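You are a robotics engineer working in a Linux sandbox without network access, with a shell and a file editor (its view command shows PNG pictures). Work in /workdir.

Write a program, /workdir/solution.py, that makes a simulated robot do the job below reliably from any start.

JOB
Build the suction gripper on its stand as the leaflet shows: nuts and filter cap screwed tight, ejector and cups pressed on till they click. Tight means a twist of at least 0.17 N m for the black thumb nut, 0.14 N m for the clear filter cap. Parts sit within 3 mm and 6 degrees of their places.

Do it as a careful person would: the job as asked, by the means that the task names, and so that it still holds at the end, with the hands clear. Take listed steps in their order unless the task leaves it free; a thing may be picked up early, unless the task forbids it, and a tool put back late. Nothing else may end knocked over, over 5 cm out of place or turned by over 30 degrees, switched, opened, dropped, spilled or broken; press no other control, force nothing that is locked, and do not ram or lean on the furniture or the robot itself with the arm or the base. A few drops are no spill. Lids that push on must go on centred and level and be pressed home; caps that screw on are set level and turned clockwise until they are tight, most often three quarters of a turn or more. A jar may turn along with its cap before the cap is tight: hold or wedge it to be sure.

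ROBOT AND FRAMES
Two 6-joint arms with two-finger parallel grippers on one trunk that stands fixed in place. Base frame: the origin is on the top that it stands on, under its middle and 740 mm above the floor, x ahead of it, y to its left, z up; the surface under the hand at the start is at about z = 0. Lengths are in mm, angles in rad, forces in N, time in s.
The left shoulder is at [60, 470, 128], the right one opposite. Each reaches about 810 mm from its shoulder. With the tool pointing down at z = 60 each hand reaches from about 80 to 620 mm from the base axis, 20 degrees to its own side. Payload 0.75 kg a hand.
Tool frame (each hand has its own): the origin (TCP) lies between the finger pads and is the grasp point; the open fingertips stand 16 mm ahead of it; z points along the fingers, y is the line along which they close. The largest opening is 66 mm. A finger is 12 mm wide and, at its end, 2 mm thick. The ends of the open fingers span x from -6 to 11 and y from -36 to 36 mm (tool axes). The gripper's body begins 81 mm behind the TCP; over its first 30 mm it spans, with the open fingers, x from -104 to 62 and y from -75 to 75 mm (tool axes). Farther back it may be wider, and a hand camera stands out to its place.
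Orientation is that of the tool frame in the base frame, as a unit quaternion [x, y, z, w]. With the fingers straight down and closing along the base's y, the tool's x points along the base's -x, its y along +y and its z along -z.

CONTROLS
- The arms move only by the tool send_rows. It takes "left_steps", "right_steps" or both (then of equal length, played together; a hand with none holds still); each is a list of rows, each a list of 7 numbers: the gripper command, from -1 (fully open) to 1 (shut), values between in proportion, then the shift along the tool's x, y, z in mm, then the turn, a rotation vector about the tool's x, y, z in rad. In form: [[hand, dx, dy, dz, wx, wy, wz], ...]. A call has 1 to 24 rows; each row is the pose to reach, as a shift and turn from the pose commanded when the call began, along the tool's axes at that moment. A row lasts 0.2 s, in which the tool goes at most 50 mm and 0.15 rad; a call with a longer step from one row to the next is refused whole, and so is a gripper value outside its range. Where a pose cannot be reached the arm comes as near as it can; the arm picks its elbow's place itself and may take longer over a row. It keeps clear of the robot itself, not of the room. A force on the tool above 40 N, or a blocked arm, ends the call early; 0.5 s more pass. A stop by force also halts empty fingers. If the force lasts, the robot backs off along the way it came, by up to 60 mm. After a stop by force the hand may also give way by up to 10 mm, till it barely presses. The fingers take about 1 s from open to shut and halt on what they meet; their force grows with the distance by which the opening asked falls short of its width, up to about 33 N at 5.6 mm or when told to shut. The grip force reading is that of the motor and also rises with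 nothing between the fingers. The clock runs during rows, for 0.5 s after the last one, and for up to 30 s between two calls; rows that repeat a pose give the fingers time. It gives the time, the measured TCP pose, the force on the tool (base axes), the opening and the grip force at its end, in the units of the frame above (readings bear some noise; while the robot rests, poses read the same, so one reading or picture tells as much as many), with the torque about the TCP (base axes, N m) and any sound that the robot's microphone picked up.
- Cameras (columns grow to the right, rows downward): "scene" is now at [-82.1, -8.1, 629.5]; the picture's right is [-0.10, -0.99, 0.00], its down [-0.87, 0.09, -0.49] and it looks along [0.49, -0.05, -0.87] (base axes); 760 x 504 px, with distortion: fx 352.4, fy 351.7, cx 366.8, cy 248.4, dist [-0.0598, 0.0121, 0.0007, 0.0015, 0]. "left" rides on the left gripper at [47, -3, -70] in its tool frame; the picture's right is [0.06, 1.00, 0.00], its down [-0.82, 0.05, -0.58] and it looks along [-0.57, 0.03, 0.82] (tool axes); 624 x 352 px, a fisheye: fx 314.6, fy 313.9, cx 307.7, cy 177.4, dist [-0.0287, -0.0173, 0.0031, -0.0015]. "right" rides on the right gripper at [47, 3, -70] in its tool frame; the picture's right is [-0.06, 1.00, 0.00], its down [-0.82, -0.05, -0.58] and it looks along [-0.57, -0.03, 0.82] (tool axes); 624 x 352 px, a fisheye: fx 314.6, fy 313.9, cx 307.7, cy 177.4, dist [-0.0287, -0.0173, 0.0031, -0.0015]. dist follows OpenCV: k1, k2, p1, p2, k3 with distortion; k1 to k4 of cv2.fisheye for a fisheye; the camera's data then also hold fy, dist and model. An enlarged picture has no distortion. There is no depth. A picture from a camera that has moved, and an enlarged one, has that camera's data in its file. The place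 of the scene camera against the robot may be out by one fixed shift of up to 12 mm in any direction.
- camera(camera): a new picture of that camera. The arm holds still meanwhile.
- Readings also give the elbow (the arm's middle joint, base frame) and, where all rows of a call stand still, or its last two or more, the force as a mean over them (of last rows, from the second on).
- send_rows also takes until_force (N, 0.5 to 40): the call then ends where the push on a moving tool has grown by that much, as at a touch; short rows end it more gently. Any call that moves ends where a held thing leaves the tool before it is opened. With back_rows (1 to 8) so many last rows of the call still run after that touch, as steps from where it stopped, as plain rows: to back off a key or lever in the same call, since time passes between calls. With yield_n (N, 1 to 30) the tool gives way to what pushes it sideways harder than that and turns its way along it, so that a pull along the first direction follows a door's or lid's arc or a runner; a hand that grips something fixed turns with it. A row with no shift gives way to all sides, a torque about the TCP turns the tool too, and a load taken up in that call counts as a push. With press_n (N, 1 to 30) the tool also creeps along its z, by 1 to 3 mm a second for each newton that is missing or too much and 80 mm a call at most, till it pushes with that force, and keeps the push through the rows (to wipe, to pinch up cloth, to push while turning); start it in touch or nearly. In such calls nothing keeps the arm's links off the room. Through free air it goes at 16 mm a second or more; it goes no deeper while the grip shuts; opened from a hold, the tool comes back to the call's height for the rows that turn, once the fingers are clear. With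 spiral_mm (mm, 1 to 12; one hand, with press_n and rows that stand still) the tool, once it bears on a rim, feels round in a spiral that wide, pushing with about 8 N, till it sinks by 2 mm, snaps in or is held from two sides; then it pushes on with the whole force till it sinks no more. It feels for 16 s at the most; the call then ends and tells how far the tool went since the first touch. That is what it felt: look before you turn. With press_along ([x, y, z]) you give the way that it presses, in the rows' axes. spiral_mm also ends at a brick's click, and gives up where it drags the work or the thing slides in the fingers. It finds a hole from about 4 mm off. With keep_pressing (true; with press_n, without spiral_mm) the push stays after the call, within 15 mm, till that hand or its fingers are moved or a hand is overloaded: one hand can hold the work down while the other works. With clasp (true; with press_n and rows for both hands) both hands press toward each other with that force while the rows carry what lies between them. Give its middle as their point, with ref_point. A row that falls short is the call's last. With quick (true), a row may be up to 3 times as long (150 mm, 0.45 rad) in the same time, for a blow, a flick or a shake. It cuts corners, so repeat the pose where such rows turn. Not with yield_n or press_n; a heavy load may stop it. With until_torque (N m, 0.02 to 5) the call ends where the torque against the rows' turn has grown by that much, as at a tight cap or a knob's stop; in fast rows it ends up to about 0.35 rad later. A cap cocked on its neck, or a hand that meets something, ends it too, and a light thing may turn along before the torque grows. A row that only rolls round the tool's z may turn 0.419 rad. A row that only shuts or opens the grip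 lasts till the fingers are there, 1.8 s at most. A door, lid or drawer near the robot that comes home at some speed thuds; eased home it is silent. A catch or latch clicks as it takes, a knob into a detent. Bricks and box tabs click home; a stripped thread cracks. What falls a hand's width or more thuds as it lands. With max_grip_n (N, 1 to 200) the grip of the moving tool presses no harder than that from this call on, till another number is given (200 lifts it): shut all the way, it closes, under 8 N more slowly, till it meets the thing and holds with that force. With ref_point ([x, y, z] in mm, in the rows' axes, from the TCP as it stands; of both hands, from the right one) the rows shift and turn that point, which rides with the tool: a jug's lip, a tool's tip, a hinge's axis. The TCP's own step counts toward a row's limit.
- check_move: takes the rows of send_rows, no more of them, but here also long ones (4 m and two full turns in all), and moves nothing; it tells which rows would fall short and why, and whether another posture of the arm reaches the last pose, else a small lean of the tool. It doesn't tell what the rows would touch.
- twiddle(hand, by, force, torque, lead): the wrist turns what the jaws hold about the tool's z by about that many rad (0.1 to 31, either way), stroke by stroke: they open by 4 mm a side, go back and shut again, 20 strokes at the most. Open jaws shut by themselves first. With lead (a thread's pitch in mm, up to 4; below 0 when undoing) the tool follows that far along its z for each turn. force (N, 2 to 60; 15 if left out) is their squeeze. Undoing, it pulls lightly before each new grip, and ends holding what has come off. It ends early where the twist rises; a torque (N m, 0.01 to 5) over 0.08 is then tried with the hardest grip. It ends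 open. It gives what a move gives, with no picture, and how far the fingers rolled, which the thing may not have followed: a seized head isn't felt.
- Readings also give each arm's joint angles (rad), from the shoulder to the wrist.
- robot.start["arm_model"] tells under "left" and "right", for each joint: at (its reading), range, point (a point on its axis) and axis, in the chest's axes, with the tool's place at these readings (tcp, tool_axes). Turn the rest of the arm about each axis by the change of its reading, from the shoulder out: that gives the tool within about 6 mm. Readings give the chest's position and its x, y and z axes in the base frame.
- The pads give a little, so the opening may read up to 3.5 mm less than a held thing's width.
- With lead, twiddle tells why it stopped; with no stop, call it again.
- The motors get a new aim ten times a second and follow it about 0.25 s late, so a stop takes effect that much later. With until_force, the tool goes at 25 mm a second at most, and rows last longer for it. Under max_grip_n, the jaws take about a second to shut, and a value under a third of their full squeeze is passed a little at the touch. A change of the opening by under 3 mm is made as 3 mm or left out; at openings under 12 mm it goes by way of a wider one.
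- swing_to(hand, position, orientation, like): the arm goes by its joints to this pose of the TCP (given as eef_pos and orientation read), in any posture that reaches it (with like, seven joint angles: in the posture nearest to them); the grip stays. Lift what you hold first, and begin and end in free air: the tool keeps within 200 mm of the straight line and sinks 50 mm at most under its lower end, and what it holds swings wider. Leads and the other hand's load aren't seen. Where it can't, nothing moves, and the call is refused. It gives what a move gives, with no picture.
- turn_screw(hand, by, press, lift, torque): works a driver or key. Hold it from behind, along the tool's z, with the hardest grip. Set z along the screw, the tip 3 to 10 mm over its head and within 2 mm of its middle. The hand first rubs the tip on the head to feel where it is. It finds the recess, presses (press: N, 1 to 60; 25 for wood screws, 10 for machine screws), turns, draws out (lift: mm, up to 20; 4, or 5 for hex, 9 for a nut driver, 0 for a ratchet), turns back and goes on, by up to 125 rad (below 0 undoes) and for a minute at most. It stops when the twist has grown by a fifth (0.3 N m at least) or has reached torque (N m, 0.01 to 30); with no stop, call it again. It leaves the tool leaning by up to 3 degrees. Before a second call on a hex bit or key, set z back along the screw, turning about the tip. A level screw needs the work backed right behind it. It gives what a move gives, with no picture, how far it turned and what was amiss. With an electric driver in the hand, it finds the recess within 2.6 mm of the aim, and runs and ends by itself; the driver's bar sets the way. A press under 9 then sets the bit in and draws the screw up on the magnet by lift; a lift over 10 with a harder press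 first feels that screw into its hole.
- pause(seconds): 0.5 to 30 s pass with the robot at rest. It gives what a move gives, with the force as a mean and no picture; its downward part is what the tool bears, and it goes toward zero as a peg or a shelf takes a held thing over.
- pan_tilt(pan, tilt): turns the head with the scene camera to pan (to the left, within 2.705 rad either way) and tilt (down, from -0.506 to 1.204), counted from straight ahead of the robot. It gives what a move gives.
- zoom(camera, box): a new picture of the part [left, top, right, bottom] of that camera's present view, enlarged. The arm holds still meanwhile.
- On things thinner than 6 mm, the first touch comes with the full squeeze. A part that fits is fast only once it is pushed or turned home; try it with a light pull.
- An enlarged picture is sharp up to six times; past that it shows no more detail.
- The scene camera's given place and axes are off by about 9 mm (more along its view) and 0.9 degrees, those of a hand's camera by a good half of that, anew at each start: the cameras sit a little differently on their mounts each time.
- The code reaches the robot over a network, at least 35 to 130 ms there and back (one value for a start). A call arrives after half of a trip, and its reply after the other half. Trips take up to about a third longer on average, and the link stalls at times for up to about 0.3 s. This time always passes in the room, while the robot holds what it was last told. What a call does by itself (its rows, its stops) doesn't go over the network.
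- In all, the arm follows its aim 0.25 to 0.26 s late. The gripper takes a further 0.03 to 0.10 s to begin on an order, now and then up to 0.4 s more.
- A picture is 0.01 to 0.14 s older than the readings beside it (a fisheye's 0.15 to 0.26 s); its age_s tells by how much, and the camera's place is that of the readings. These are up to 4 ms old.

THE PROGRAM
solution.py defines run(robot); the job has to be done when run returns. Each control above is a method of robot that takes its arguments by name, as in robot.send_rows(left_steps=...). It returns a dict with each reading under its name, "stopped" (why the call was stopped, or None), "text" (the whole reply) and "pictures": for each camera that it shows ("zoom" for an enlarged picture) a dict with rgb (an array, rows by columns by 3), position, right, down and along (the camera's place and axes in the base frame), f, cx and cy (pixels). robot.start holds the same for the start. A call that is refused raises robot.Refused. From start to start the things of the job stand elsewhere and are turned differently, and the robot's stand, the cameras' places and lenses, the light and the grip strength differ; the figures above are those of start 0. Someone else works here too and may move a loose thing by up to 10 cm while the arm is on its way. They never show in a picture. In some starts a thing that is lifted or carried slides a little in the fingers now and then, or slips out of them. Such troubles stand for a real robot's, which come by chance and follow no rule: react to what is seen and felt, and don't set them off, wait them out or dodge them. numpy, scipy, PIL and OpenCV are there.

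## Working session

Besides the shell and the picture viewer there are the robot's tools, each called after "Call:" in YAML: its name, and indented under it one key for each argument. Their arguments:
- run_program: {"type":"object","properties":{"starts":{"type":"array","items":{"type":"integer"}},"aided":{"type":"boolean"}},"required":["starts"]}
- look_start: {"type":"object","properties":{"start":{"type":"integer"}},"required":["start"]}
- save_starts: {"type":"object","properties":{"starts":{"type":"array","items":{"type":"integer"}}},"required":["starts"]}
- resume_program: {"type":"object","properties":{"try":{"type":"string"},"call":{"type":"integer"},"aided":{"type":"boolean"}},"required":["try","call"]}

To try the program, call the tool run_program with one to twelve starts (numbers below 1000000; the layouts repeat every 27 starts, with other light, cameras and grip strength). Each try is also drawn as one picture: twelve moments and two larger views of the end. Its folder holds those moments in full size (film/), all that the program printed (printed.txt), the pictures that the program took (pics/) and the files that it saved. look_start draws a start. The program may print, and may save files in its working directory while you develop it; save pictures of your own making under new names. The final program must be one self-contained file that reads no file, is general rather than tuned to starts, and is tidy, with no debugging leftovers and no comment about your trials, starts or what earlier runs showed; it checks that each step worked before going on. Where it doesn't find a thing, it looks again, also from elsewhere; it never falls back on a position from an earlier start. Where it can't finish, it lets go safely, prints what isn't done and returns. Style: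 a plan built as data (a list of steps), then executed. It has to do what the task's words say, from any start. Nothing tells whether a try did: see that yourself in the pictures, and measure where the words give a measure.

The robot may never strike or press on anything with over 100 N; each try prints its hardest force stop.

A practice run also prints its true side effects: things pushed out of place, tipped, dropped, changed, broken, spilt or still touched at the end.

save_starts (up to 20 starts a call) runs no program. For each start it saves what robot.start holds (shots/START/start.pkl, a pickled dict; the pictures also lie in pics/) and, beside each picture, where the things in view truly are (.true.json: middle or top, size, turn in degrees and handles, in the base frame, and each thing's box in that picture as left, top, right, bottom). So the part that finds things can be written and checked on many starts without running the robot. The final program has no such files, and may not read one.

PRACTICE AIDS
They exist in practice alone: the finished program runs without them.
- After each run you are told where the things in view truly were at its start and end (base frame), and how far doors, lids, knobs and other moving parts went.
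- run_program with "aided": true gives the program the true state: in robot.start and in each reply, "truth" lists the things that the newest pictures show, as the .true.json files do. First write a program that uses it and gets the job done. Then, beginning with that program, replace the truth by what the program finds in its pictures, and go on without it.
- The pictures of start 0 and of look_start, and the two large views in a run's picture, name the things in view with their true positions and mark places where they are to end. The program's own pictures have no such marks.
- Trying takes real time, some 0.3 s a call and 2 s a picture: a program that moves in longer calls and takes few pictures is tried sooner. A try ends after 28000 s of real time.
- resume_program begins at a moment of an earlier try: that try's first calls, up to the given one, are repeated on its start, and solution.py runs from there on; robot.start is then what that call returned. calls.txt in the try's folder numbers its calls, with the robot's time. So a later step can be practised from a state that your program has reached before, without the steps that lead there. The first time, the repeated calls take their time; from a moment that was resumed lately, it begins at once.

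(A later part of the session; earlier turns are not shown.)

```bash
cd /workdir && cat src/35_things.py && cat tools/scene.py && cat /tmp/st2.py /tmp/t21.py /tmp/mc3.py; ls runs | tail -30; ls exp; cat exp/upto7.py
```

```text
# ---------------------------------------------------------------- kinds of things, and finding them

ROUND = 24
FAINT_SCORE, POOR_SCORE, FAIR_SCORE, GOOD_SCORE = 0.25, 0.34, 0.45, 0.58
BACKBOARD = 130


class Kind:
    """A kind of thing: its shape, the patch of paint that gives it away, and the ways in which it may lie.

    These are its usual rests on a level top, its odd ones, and its leans against something else.
    """

    def __init__(self, name, shape, paint, patch, mark, count=1, rests=(np.eye(3),), odd=(), leans=(), folds=1, lift=0):
        self.name, self.shape, self.count, self.folds, self.lift = name, shape, count, folds, lift
        self.paint, self.patch, self.mark = paint, np.array(patch), np.array(mark, float)
        self.small, self.soft = shape.radius < 50, shape is CUP
        self.rests, self.odd, self.leans = ([self.resting(turn) for turn in turns] for turns in (rests, odd, leans))
        self.leaning = (5, 5, 6, *[min(350 / shape.radius, 12)] * 3)

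    def resting(self, turn):
        """The pose with this turn that has its lowest point at z = 0 and its middle over the origin."""
        middle = turn @ self.shape.middle
        return frame(turn, (-middle[0], -middle[1], -(self.shape.skin @ turn[2]).min()))

    def steady(self, pose):
        """Whether a level top alone would hold it so."""
        return any(abs(tilt_of(pose) - tilt_of(rest)) < 4 * DEGREE for rest in self.rests + self.odd)

    def turned(self, rest, step):
        """The rest in all the headings that can be told apart."""
        folds = self.folds if abs(rest[2, 2]) > 0.99 else 1
        return [frame(rot_z(yaw * DEGREE)) @ rest for yaw in np.arange(0, 360 / folds, step)]

    def like(self, pose, other):
        """Of the poses that look the same as this one, the nearest to the other."""
        turn = pose[:3, :3].T @ other[:3, :3]
        spin, step = np.arctan2(turn[1, 0] - turn[0, 1], turn[0, 0] + turn[1, 1]), 2 * np.pi / self.folds
        return pose @ frame(rot_z(spin if self.folds == ROUND else round(spin / step) * step))

    def squared(self, pose):
        """A pose that looks the same; a round thing's y axis is made level."""
        side = np.cross(UP, pose[:3, 2]) if abs(pose[2, 2]) < 0.995 else np.array([0.0, 1.0, 0.0])
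        return self.like(pose, frame(swing(pose[:3, 1], unit(side)) @ pose[:3, :3])) if self.folds == ROUND else pose


def tipped(*degrees):
    return [rot_x(angle * DEGREE) for angle in degrees]


def toppled(*degrees):
    return [rot_y(angle * DEGREE) for angle in degrees]


KINDS = {kind.name: kind for kind in (
    Kind("leaflet", LEAFLET, "grey", (420, 40), (0, 20, 0)),
    Kind("manifold", MANIFOLD, "blue", (242, 62), (0, 0, 12), leans=tipped(0)),
    Kind("stand", STAND, "grey", (215, 94), (0, 0, 7)),
    Kind("wide tray", WIDE_TRAY, "pink", (192, 98), (0, 0, 10)),
    Kind("long tray", LONG_TRAY, "pink", (242, 66), (0, 0, 8)),
    Kind("keeper", KEEPER, "light", (148, 52), (0, 0, 8), leans=tipped(0), folds=2, lift=12),
    Kind("ejector", EJECTOR, "yellow", (14, 14), (0, 9.7, 47), 1, toppled(90, -90, 0), tipped(90, -90),
         tipped(25, -25) + toppled(28, -28, 65, -65, 115, -115)),
    Kind("cup", CUP, "red", (20, 20), (0, 0, 15), 4, tipped(0, 88, 180), (), tipped(60, 120), ROUND),
    Kind("plunger", PLUNGER, "yellow", (14, 14), (0, 0, 15), 4, tipped(0), tipped(96),
         tipped(30, 55, 78, 114, 135), ROUND),
    Kind("cap", CAP, "grey", (32, 32), (0, 0, 20), 1, tipped(0), tipped(92, 180), (), ROUND),
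    Kind("nut", NUT, "dark", (20, 20), (0, 0, 10), 2, tipped(0, 90, 180), (), tipped(45), ROUND),
    Kind("filter", FILTER, "light", (14, 14), (0, 0, 17), 1, tipped(0), tipped(90), (), ROUND))}


class Thing(Body):
    def __init__(self, kind, pose):
        super().__init__(kind.shape, pose)
        self.kind, self.origin, self.score, self.fitted, self.lost = kind, pose, 0.0, False, False


class Relief:
    """The height of what stands on the bench, cell by cell."""

    CELL, CORNER, SIZE = 2.0, np.array([-260.0, -760.0]), (540, 760)

    def __init__(self, bodies):
        heights = np.zeros(self.SIZE, np.float32)
        for body in bodies:
            skin = body.skin
            np.maximum.at(heights, self.cells(skin), skin[:, 2].astype(np.float32))
        self.widened = {0: cv2.morphologyEx(heights, cv2.MORPH_CLOSE, np.ones((3, 3), np.uint8))}

    def cells(self, points):
        cells = ((points[..., :2] - self.CORNER) / self.CELL + 0.5).astype(int)
        return tuple(np.clip(cells[..., k], 0, size - 1) for k, size in enumerate(self.SIZE))

    def grown(self, margin):
        """The greatest height within the margin of each cell; a margin below 0 gives the least."""
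        if margin not in self.widened:
            size = 2 * round(abs(margin) / self.CELL) + 1
            disc = cv2.getStructuringElement(cv2.MORPH_ELLIPSE if size < 30 else cv2.MORPH_RECT, (size, size))
            self.widened[margin] = (cv2.dilate if margin > 0 else cv2.erode)(self.widened[0], disc)
        return self.widened[margin]

    def at(self, points, margin=0):
        return self.grown(margin)[self.cells(points)]


def level_grid(middle, reach, cell):
    marks = np.arange(-reach, reach + cell / 2, cell)
    return np.stack(np.meshgrid(marks + middle[0], marks + middle[1], middle[2:], indexing="ij"), -1)[:, :, 0]


def patches(view, kind, middle, reach):
    """Where the picture shows a patch of the kind's paint and size: points and headings, the clearest first."""
    cell = 2.0 if kind.small else 4.0
    grid = level_grid((*middle[:2], kind.mark[2] + kind.lift), reach, cell)
    pixels = view.project(grid)
    paint = view.sample(view.paint(kind.paint), pixels) * view.holds(pixels)
    inner, outer = (tuple(((kind.patch[::-1] + rim) / cell / 2).astype(int) * 2 + 1) for rim in (-2, 6 * cell))
    share, size, found = np.prod(inner) / np.prod(outer), len(grid), []
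    for yaw in (0,) if kind.small else range(0, 180, 3):
        turning = cv2.getRotationMatrix2D(((size - 1) / 2,) * 2, -yaw, 1)
        turned = cv2.warpAffine(paint, turning, (size, size))
        inside = cv2.blur(turned, inner)
        contrast = inside - 0.85 * (cv2.blur(turned, outer) - share * inside) / (1 - share)
        peaks = (contrast > 0.22) & (contrast >= cv2.dilate(contrast, np.ones((9, 9))))
        for row, column in np.argwhere(peaks):
            point = grid[size // 2, size // 2] + rot_z(yaw * DEGREE) @ (grid[row, column] - grid[size // 2, size // 2])
            found.append((contrast[row, column], point, yaw * DEGREE))
    return [(point, yaw) for _, point, yaw in sorted(found, key=lambda entry: -entry[0])]


class Bench:
    """Everything known about the bench and what stands on it."""

    def __init__(self):
        self.fixtures = [Body(ARM_BASE, shift(*shoulder[:2])) for shoulder in SHOULDERS.values()]
        self.fixtures.append(Body(MAST, np.eye(4)))
        self.things, self.low, self.high = [], Relief.CORNER, np.array([800.0, 750.0])
        self.mistakes, self.leads = [], []

    def bodies(self, without=()):
        return [body for body in self.fixtures + self.things if body not in without]

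    def named(self, name):
        return [thing for thing in self.things if thing.kind.name == name]

    def loose(self, name):
        return [thing for thing in self.named(name) if not thing.fitted]

    def beside(self, things):
        """The loose small parts that may keep the fingers from any of these things."""
        return [other for other in self.things if other.kind.small and not other.fitted and other not in things
                and any(np.linalg.norm(thing.skin - other.middle, axis=1).min() < 45 for thing in things)]

    def landmarks(self):
        return [thing for thing in self.things if not thing.kind.small and thing.kind.name != "leaflet"]

    def relief(self, without=()):
        """The relief of all that is known and of the room that the arms keep clear, with a wall and a backboard."""
        relief = Relief(self.bodies(without) + [Body(ARM_GUARD, base.pose) for base in self.fixtures[:2]])
        far, right = relief.cells(np.array([self.high[0], self.low[1]]))
        relief.widened[0][far:], relief.widened[0][:, :right] = BACKBOARD, 2000
        return relief

    def trace(self, view):
        """Take the edges of the bench top from a picture of all of it."""
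        grid = level_grid((300, 0, 0), 760, 4)
        pixels = view.project(grid)
        green = (view.sample(view.paint("bench"), pixels) > 0.6) & view.holds(pixels)
        green = cv2.morphologyEx(green.astype(np.uint8), cv2.MORPH_OPEN, np.ones((7, 7), np.uint8))
        _, labels, sizes, _ = cv2.connectedComponentsWithStats(cv2.dilate(green, np.ones((25, 25), np.uint8)))
        top = grid[(green > 0) & (labels == 1 + sizes[1:, cv2.CC_STAT_AREA].argmax())][:, :2]
        self.low, self.high = top.min(0), top.max(0)

    def inset(self, points):
        """How far points lie inside the bench's edges."""
        return np.minimum(points[..., :2] - self.low, self.high - points[..., :2]).min(-1)

    def candidates(self, view, kind, known, middle=(280, 0), reach=680, rare=False):
        """Things of this kind that the picture may show among the known bodies, each with its score."""
        slabs = [body for body in known if isinstance(body, Thing) and not body.kind.small]
        ground = Relief(slabs)
        tops = {round(body.pose[2, 3] + solid.corners[:, 2].max()) for body in slabs
                for solid in body.shape.solids if isinstance(solid, Prism)}
        levels = sorted(top for top in tops | {0} if top < 70) if kind.small or rare else [kind.lift]
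        screens = [body for body in (*known, *view.covers) if body not in slabs or body.kind.name == "leaflet"]
        found, tried, wanted = [], [], kind.count - sum(body in known for body in self.named(kind.name))
        for point, yaw in patches(view, kind, middle, reach):
            if len(tried) > (24 if kind.small else 8) or sum(thing.score > GOOD_SCORE for thing in found) >= wanted:
                break
            if (self.inset(point) < (3 if kind.small else 50)
                    or any(norm(point - other) < 0.6 * kind.patch[1] for other in tried)
                    or any(view.behind(point[None], body, 40 * kind.small)[0] for body in screens)):
                continue
            tried.append(point)
            near = [body for body in known if norm(body.middle - point) < body.shape.radius + kind.shape.radius + 90]
            guesses = []
            for rest, level in itertools.product(kind.odd + kind.leans if rare else kind.rests, levels):
                mark = view.on_level(view.project(point), level + apply(rest, kind.mark)[2])
                if (kind.small or rare) and not ground.at(mark, -14) - 2 < level < ground.at(mark, 14) + 2:
                    continue
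                turns = (kind.turned(rest, 300 / kind.shape.radius) if kind.small
                         else [frame(rot_z(yaw + flip)) for flip in (0, np.pi)])
                poses = [shift(*(mark - apply(turn, kind.mark))) @ turn for turn in turns]
                guesses.append(self.best_guess(view, kind, poses, near))
                guesses[-1].score -= self.misfit(guesses[-1], ground) / 2
            guesses = [self.polished(view, guess, near, ground, rare)
                       for guess in sorted(guesses, key=lambda guess: -guess.score)[:4]
                       if guess.score > 0.27 - 0.05 * rare]
            if guesses:
                found.append(max(guesses, key=lambda guess: guess.score))
                screens += [found[-1]] * (found[-1].score > GOOD_SCORE)
        return found

    def polished(self, view, thing, near, ground, rare):
        """The guess, fitted to the picture and scored anew."""
        kind = thing.kind
        leaning = rare and not (kind.small and kind.steady(thing.pose))
        lift, lean = (kind.shape.radius / 14, 8) if leaning else (0.05, 0.05)
        if rare and kind.small:
            locate(view, [thing], thing, tied(thing, (2, 2, lift / 2, lean / 2, lean / 2, 5)), near)
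        fit([view], [thing], {thing: tied(thing, (4, 4, lift, lean, lean, 10))}, near, (7, 4, 2))
        thing.score = score(view, thing, near) - 0.02 * rare - 0.05 * leaning - self.misfit(thing, ground)
        return thing

    @staticmethod
    def best_guess(view, kind, poses, near):
        scale, step = view.scale(poses[0][:3, 3]), 2.0 if kind.small else 3.0
        moves, best = shifts(8 * step, step), Thing(kind, poses[0])
        for pose in poses:
            scores = agreement(view, [Body(kind.shape, pose)], moves, 0.6 * step * scale, near)
            if scores.max() > best.score:
                best.pose, best.score = moves[scores.argmax()] @ pose, scores.max()
        return best

    @staticmethod
    def misfit(thing, ground):
        """A penalty for sinking into what is known, or for floating beside it."""
        skin = thing.skin
        sunk = (ground.at(skin, -2) - skin[:, 2]).max()
        afloat = skin[:, 2].min() - ground.at(thing.middle, 4) if thing.kind.small else 0
        return float(np.clip(max(sunk, afloat) - 2.5, 0, 6) * 0.04)

    def lacks(self, kind):
        return len(self.named(kind.name)) < kind.count

    def mistrust(self, thing):
        """Note that a closer look, or the fingers, didn't find this thing as it was thought to be."""
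        self.mistakes.append(Thing(thing.kind, thing.pose))

    def credit(self, thing):
        """The thing's score, less something for each time that its like was seen at this place by mistake."""
        return thing.score - 0.08 * sum(other.kind is thing.kind and norm(other.middle - thing.middle) < 12
                                        for other in self.mistakes)

    def add_best(self, view, candidates, hinted):
        """Take in the best candidates that overlap nothing, up to each kind's count; faint ones are kept as leads."""
        for thing in sorted(candidates + hinted, key=self.credit, reverse=True):
            peers = [other for other in self.things if other.kind.small == thing.kind.small
                     and not (thing in hinted and other.fitted and other.kind is not thing.kind)]
            taken = any(overlap(view, thing, other) or other.fitted and overlap(view, other, thing) for other in peers)
            if self.credit(thing) > FAINT_SCORE and self.lacks(thing.kind) and not taken:
                (self.things if self.credit(thing) > FAIR_SCORE else self.leads).append(thing)

    def borne_out(self, view, hints):
        """Things that the picture may show right where these guesses are, each with its score."""
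        known, found = self.bodies(), []
        for hint in hints:
            if self.lacks(hint.kind) and view.share_seen(hint, known) > 0.3:
                thing = Thing(hint.kind, hint.pose)
                thing.score = pursue(view, thing, [(1.5, 1.5, 3, 1, 1, 1), hint.kind.leaning], np.eye(3), known, 0.8)
                found += [thing] * (norm(gap(thing.pose, hint.pose)[:2]) < 7)
        return found

    def find(self, view, kinds, hints=(), **region):
        """Take in the missing things of these kinds that the picture shows; large ones first, unlikely ones last."""
        groups = [[kind] for kind in kinds if not kind.small] + [[kind for kind in kinds if kind.small]]
        hinted = self.borne_out(view, hints)
        for group, rare in itertools.product(groups, (False, True)):
            found = [thing for kind in group if self.lacks(kind)
                     for thing in self.candidates(view, kind, self.bodies(), rare=rare, **region)]
            self.add_best(view, found, [thing for thing in hinted
                                        if thing.kind in group and (self.credit(thing) < GOOD_SCORE) == rare])

    def update(self, view, hints):
        """Drop the loose things that are gone from their places, and find them again."""
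        self.things, self.leads = [thing for thing in self.things if not thing.lost], []
        known = self.bodies()
        self.things = [thing for thing in self.things
                       if thing.fitted or score(view, thing, known) > GOOD_SCORE or view.share_seen(thing, known) < 0.4]
        self.find(view, KINDS.values(), hints)


def overlap(view, thing, other):
    """Whether the picture shows the thing's mark, or most of it, in the same place as the other."""
    shared = view.behind(apply(thing.pose, np.vstack([thing.kind.mark, thing.shape.dots])), other, 80)
    return shared[0] or shared.mean() > 0.5
# rebuilds (builder, arm, view) with the present code from a run's looks.pkl
import sys, os, pickle, glob, cv2, numpy as np, types
sys.path.insert(0,'/workdir/tools')
from rec import load_run
def code():
    m=types.ModuleType('sol'); sys.modules['sol']=m
    for f in sorted(glob.glob('/workdir/src/[0-9][0-9]_*.py'))+['/workdir/src/dev.py']:
        m._RESUME=None; exec(compile(open(f).read(),f,'exec'),m.__dict__)
    os.makedirs('/tmp/rp',exist_ok=True); os.chdir('/tmp/rp')
    m.show0=m.show; m.show=lambda *a:None; m.LOG=[]; m.note=lambda *a:m.LOG.append(' '.join(('%.2f'%x if isinstance(x,(float,np.floating)) else str(x)) for x in a))
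    return m
def pickles(path):
    f=open(path,'rb'); L=[]
    while True:
        try: L.append(pickle.load(f))
        except Exception: return L
class Run:
    def __init__(s,m,run):
        s.m=m; s.start,calls=load_run(run,False); s.calls={c[0]:c for c in calls}
        s.looks={l['call']:l for l in pickles(f'/workdir/runs/{run}/looks.pkl')}
    def at(s,n):
        m=s.m; st=s.looks[n]; b=m.Builder.__new__(m.Builder); B=b.bench=m.Bench(); b.head=st['head']; b.failures=[]; b.seated={}; b.begun=set()
        B.low,B.high=st['low'],st['high']; B.fixtures+=[m.Body(m.KEEPER_REST,p) for p in st['rests']]
        for name,p,fitted,sc in st['things']:
            t=m.Thing(m.KINDS[name],p); t.fitted,t.score=fitted,sc; B.things.append(t)
        b.arms=[]
        for d in st['arms']:
            a=m.Arm.__new__(m.Arm); a.__dict__.update(d); a.part=None; b.arms.append(a)
            if isinstance(d.get('sketch'),dict): a.sketch=m.Sketch.__new__(m.Sketch); a.sketch.__dict__.update(d['sketch'])
        arm=[a for a in b.arms if a.name==st['arm']][0]
        if st['held'] is not None: arm.part=B.things[st['held']]
        reply=s.calls[n][3]; p=dict(reply['pictures']['zoom']); p['rgb']=cv2.imread(p['file'])[:,:,::-1]
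        view=m.View(p,arm.pose()@arm.mount,arm.balance); view.riders=[m.Body(m.hand_shape(round(arm.opening)),m.inverse(arm.mount))]
        m._DEV['robot']=types.SimpleNamespace(n=n,t=0,truth=reply.get('truth'))
        return b,arm,view
    def head(s,n):
        """the head view whose last tile is call n, with the state of the last look before it"""
        m=s.m; b,arm,_=s.at(max(k for k in s.looks if k<n)); pics=[]
        for k in range(n-8,n+1):
            p=dict(s.calls[k][3]['pictures']['zoom']); p['rgb']=cv2.imread(p['file'])[:,:,::-1]; pics.append(p)
        m._DEV['robot'].truth=s.calls[n][3].get('truth')
        return b,m.View(m.stitched(pics),*b.head)
import sys,re,glob; sys.path.insert(0,'/workdir/tools')
from scene import *
m=code()
for f in sorted(glob.glob('/workdir/runs/0[34]*/log.txt')):
    run=f.split('/')[-2]
    if int(run[:3])<38: continue
    L=open(f).read().split('\n'); looks=None
    for i,l in enumerate(L):
        g=re.search(r'seen cup \[(.*?)\]',l)
        if not g or 'lower' not in ''.join(L[i-5:i]): continue
        v=np.array(g[1].split(),float)
        if not 3<v[2]<8.3 or np.hypot(*v[:2])>3 or np.hypot(*v[3:5])<3.5: continue
        looks=looks or {x['call']:x for x in pickles(f'/workdir/runs/{run}/looks.pkl')}
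        st=looks[int(l[1:].split()[0])]; d=[a for a in st['arms'] if a['name']==st['arm']][0]
        a=m.Arm.__new__(m.Arm); a.__dict__.update(d); T=a.pose(); y=T[:3,1]; x=np.cross(y,m.UP)
        up=[k for k in L[i-14:i] if 'line up' in k][-1:]; u=np.array(re.search(r'line up \[(.*?)\]',up[0])[1].split(),float) if up else np.zeros(6)
        lo=[k for k in L[i-6:i] if 'lower' in k][-1]; w=np.array(re.search(r'\[([^\[]*?)\] \[',lo[8:])[1].split(),float)
        print(run,l.split()[0],'tilt %2d'%np.degrees(np.arccos(-T[2,2])),'lean about y %+.1f other %+.1f'%(v[3:]@y,v[3:]@x),'| lineup x %+.1f y %+.1f lean %+.1f'%(u[:3]@x,u[:3]@y,u[3:]@y),'| drift x %+.1f y %+.1f turn %+.1f'%(w[:3]@x,w[:3]@y,w[3:]@y),'| base x %+.1f'%(v[:3]@x),lo[-20:])
import sys; sys.path.insert(0,'/workdir/tools')
from scene import *
m=code()
for run,n in (('042_start108',294),('042_start112',387)):
    R=Run(m,run); b,view=R.head(n); B=b.bench
    for a in b.arms: a.part=None; a.fix=np.eye(4)
    for t in B.loose('plunger'): t.lost=True
    B.update(view,())
    b.seated={m.SEATS['manifold'][0]:B.named('manifold')[0]}
    for t in B.loose('plunger'):
        kind=t.kind; rel=B.relief([t]); t.pose=m.raised(kind.squared(t.pose),max(-t.skin[:,2].min(),0))
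        print(run,t.middle.round(),t.pose[:3,2].round(2),t.score)
        grips,holds=m.grips_of(kind); picks=m.grip_costs(rel,b.arms,kind,t.pose)
        for h in m.HOLDS['plunger']:
            k=[i for i,x in enumerate(holds) if x is h]
            tools=(t.pose@grips[k]).reshape(-1,4,4); tilt=np.degrees(np.arccos(-tools[:,2,2].clip(-1,1))); ok=(tilt<62)&(np.abs(tools[:,2,1])<22*m.DEGREE)
            blades,body=m.hand_points(round(h.width+5))
            cb=m.crowding(rel,tools[ok],blades,0,1.5); cB=m.crowding(rel,tools[ok],body,6,6)
            print('  ',h.point,h.depth,picks[:,k].min((1,2)),'n',ok.sum(),'blades',np.isfinite(cb).sum(),'body',np.isfinite(cB).sum(),'both',np.isfinite(cb+cB).sum())
        mv=b.plan_move([t],m.SEATS['plunger'][3]); print('  ',mv.cost)
# lying parts close beside the stand: which share can be taken?
import sys,re,time,collections; sys.path.insert(0,'/workdir/tools')
from scene import *
m=code(); name=sys.argv[1]; exec(sys.argv[2]); N=int(sys.argv[3]); rng=np.random.default_rng(1); res=[]
STEP={'plunger':5,'nut':9,'filter':12,'cap':13,'ejector':15,'cup':18}; step=STEP[name]
for run in sys.argv[4:]:
    R=Run(m,run); S=pickles(f'/workdir/runs/{run}/states.pkl')
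    st=[s for s in S if s['step']==step]
    n=max(k for k in R.looks if k<=st[0]['call']); b,arm,view=R.at(n); B=b.bench; arm.part=None
    for a in b.arms: a.fix=np.eye(4)
    kind=m.KINDS[name]; seat=m.PLAN[step].seat; man=B.named('manifold')[0]; b.seated={m.SEATS['manifold'][0]:man}
    home=b.pose_of(seat); L=[t for t in B.loose(name) if m.norm(t.middle[:2]-man.middle[:2])>60 or t.middle[2]<45]
    t=L[-1]; rel=B.relief([t]); bare=m.Relief(B.bodies([t])); stand=m.Relief([B.named('stand')[0]])
    for k in range(N):
        while True:
            p=man.middle[:2]+rng.uniform(-1,1,2)*[100,170]
            rests=kind.odd[:1] or [r for r in kind.rests if abs(r[2,2])<0.2]
            if name in('nut','cup','filter','cap') and rng.uniform()<0.4: rests=[r for r in kind.rests+kind.odd+kind.leans if abs(r[2,2])>0.99]
            t.pose=m.shift(*p)@m.frame(m.rot_z(rng.uniform(0,6.3)))@rests[rng.integers(len(rests))]
            if bare.at(t.skin).max()<1 and stand.at(t.skin,12).max()>5: break
        grips,holds=m.grips_of(kind); t.pose=kind.squared(t.pose)
        picks=m.grip_costs(rel,b.arms,kind,t.pose)+np.array([h.cost for h in holds])[:,None]
        res.append(picks.min())
res=np.array(res); print(name,'inf',np.isinf(res).mean(),'>6',(res>6).mean(),len(res))
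039_start90
040_start90
041_start108
041_start110
041_start112
041_start114
042_start108
042_start110
042_start112
042_start114
043_start108
044_start112
045_start14
045_start15
045_start16
045_start17
045_start18
045_start19
045_start20
045_start21
045_start22
045_start23
045_start24
045_start25
046_start14
046_start15
046_start20
046_start21
046_start23
046_start25
base0.py
drop.py
e1.py
e10.py
e2.py
e3.py
e4.py
e5.py
e6.py
e7.py
e8.py
e9.py
inj.py
self.py
stuck.py
t1.py
t2.py
t3.py
t4.py
t5.py
upto7.py
del PLAN[8:]
```

```bash
cd /workdir && cp -r src /tmp/src_046 && timeout 500 python3 /tmp/st2.py; cat tools/lg.sh; cat tools/ed.py
```

```text
038_start54 [660 tilt 45 lean about y -4.2 other +0.6 | lineup x -0.6 y +0.3 lean -0.0 | drift x -0.4 y -0.9 turn -0.9 | base x +0.7 .1] [-1.5  2.5  7.4]
038_start58 [659 tilt 59 lean about y +3.5 other +1.0 | lineup x -0.4 y +0.5 lean -0.3 | drift x +0.3 y +0.2 turn +0.1 | base x +0.2 .1] [-0.1 -1.3  6.1]
038_start64 [707 tilt 44 lean about y +5.3 other +0.3 | lineup x +0.8 y -0.0 lean +0.2 | drift x -0.2 y +0.9 turn -0.3 | base x +0.4 . ] [-0.4  3.1  8.3]
038_start64 [812 tilt 44 lean about y -5.5 other -1.1 | lineup x -0.3 y +0.1 lean -0.1 | drift x -0.6 y -1.6 turn -0.2 | base x +0.2   0. ] [1.8 1.5 5.6]
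038_start64 [832 tilt 39 lean about y -8.9 other -1.8 | lineup x +0.4 y -0.6 lean -0.0 | drift x -0.4 y -0.2 turn -0.4 | base x +0.3  -0.4] [2.5 2.6 5.8]
038_start65 [754 tilt 44 lean about y -3.7 other +0.1 | lineup x +0.0 y +0.1 lean -0.1 | drift x +0.2 y -1.3 turn -0.5 | base x +0.8 .1] [-2.8  3.5  7.5]
038_start82 [621 tilt 44 lean about y -4.8 other +0.3 | lineup x -0.4 y +0.6 lean +0.1 | drift x -0.2 y -0.5 turn -0.4 | base x +0.7 .2] [-4.2  5.1 10.8]
038_start84 [708 tilt 44 lean about y -5.2 other -0.1 | lineup x +0.1 y -0.7 lean -0.0 | drift x -0.9 y -0.7 turn -0.7 | base x -0.2 .5] [ 2.3 -0.9 11.3]
038_start84 [723 tilt 40 lean about y -4.4 other -0.3 | lineup x -0.3 y -0.2 lean +0.1 | drift x -0.5 y -0.7 turn -0.6 | base x +0.1 . ] [ 0.7 -1.4  9.9]
038_start88 [645 tilt 60 lean about y +3.7 other +0.2 | lineup x +0.4 y +0.4 lean +0.1 | drift x -0.4 y +1.9 turn +0.6 | base x -1.0 .1] [-2.3 -4.3  7.1]
040_start90 [932 tilt 45 lean about y -5.9 other +0.4 | lineup x -0.6 y +1.0 lean -0.0 | drift x +0.0 y -0.3 turn -0.6 | base x -0.1  -0.1] [1.7 0.7 7.7]
046_start14 [661 tilt 44 lean about y -6.9 other -0.1 | lineup x -0.2 y -0.8 lean +0.1 | drift x -1.0 y -0.3 turn -0.4 | base x +0.6 .3] [-0.3 -1.2  9.7]
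046_start14 [676 tilt 38 lean about y -3.7 other -0.7 | lineup x -0.4 y -1.3 lean +0.1 | drift x -0.5 y +0.2 turn -0.4 | base x +0.5 .1] [-1.2  0.8  9.6]
046_start15 [722 tilt 45 lean about y -3.8 other -0.0 | lineup x +0.1 y -0.0 lean -0.2 | drift x +0.4 y -0.1 turn -0.7 | base x +0.6 . ] [-1.7  3.1  5.8]
046_start15 [774 tilt 44 lean about y -5.4 other -0.0 | lineup x +0.2 y -0.7 lean -0.1 | drift x -0.5 y -0.1 turn -0.4 | base x +0.3 .2] [-0.1 -2.1  8.7]
046_start20 [765 tilt 45 lean about y -4.7 other -1.7 | lineup x -0.0 y -0.7 lean -0.3 | drift x -0.5 y +0.4 turn -0.3 | base x +0.3 .2] [-1.   0.7  8.4]
#!/bin/bash
# lg.sh run from to [pattern to drop]
awk -v a=$2 -v b=$3 '{n=substr($1,2)+0; if(n>=a&&n<=b)print}' /workdir/runs/$1/log.txt | grep -v -E "${4:-   settle}" | sed -E 's/ c[0-9]+\]/]/; s/\[ +/[/g; s/  +/ /g; s/-0\. /0 /g; s/ 0\. / 0 /g' | cut -c1-${W:-170}
def sub(f,a,b,n=1):
    import glob
    f=glob.glob('/workdir/src/%s*.py'%f)[0]
    s=open(f).read(); assert a in s,(f,a); open(f,'w').write(s.replace(a,b,n))
def between(f,a,b,new):
    import glob
    f=glob.glob('/workdir/src/%s*.py'%f)[0]
    s=open(f).read(); i=s.index(a); j=s.index(b,i) if b else len(s); open(f,'w').write(s[:i]+new+s[j:])
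```

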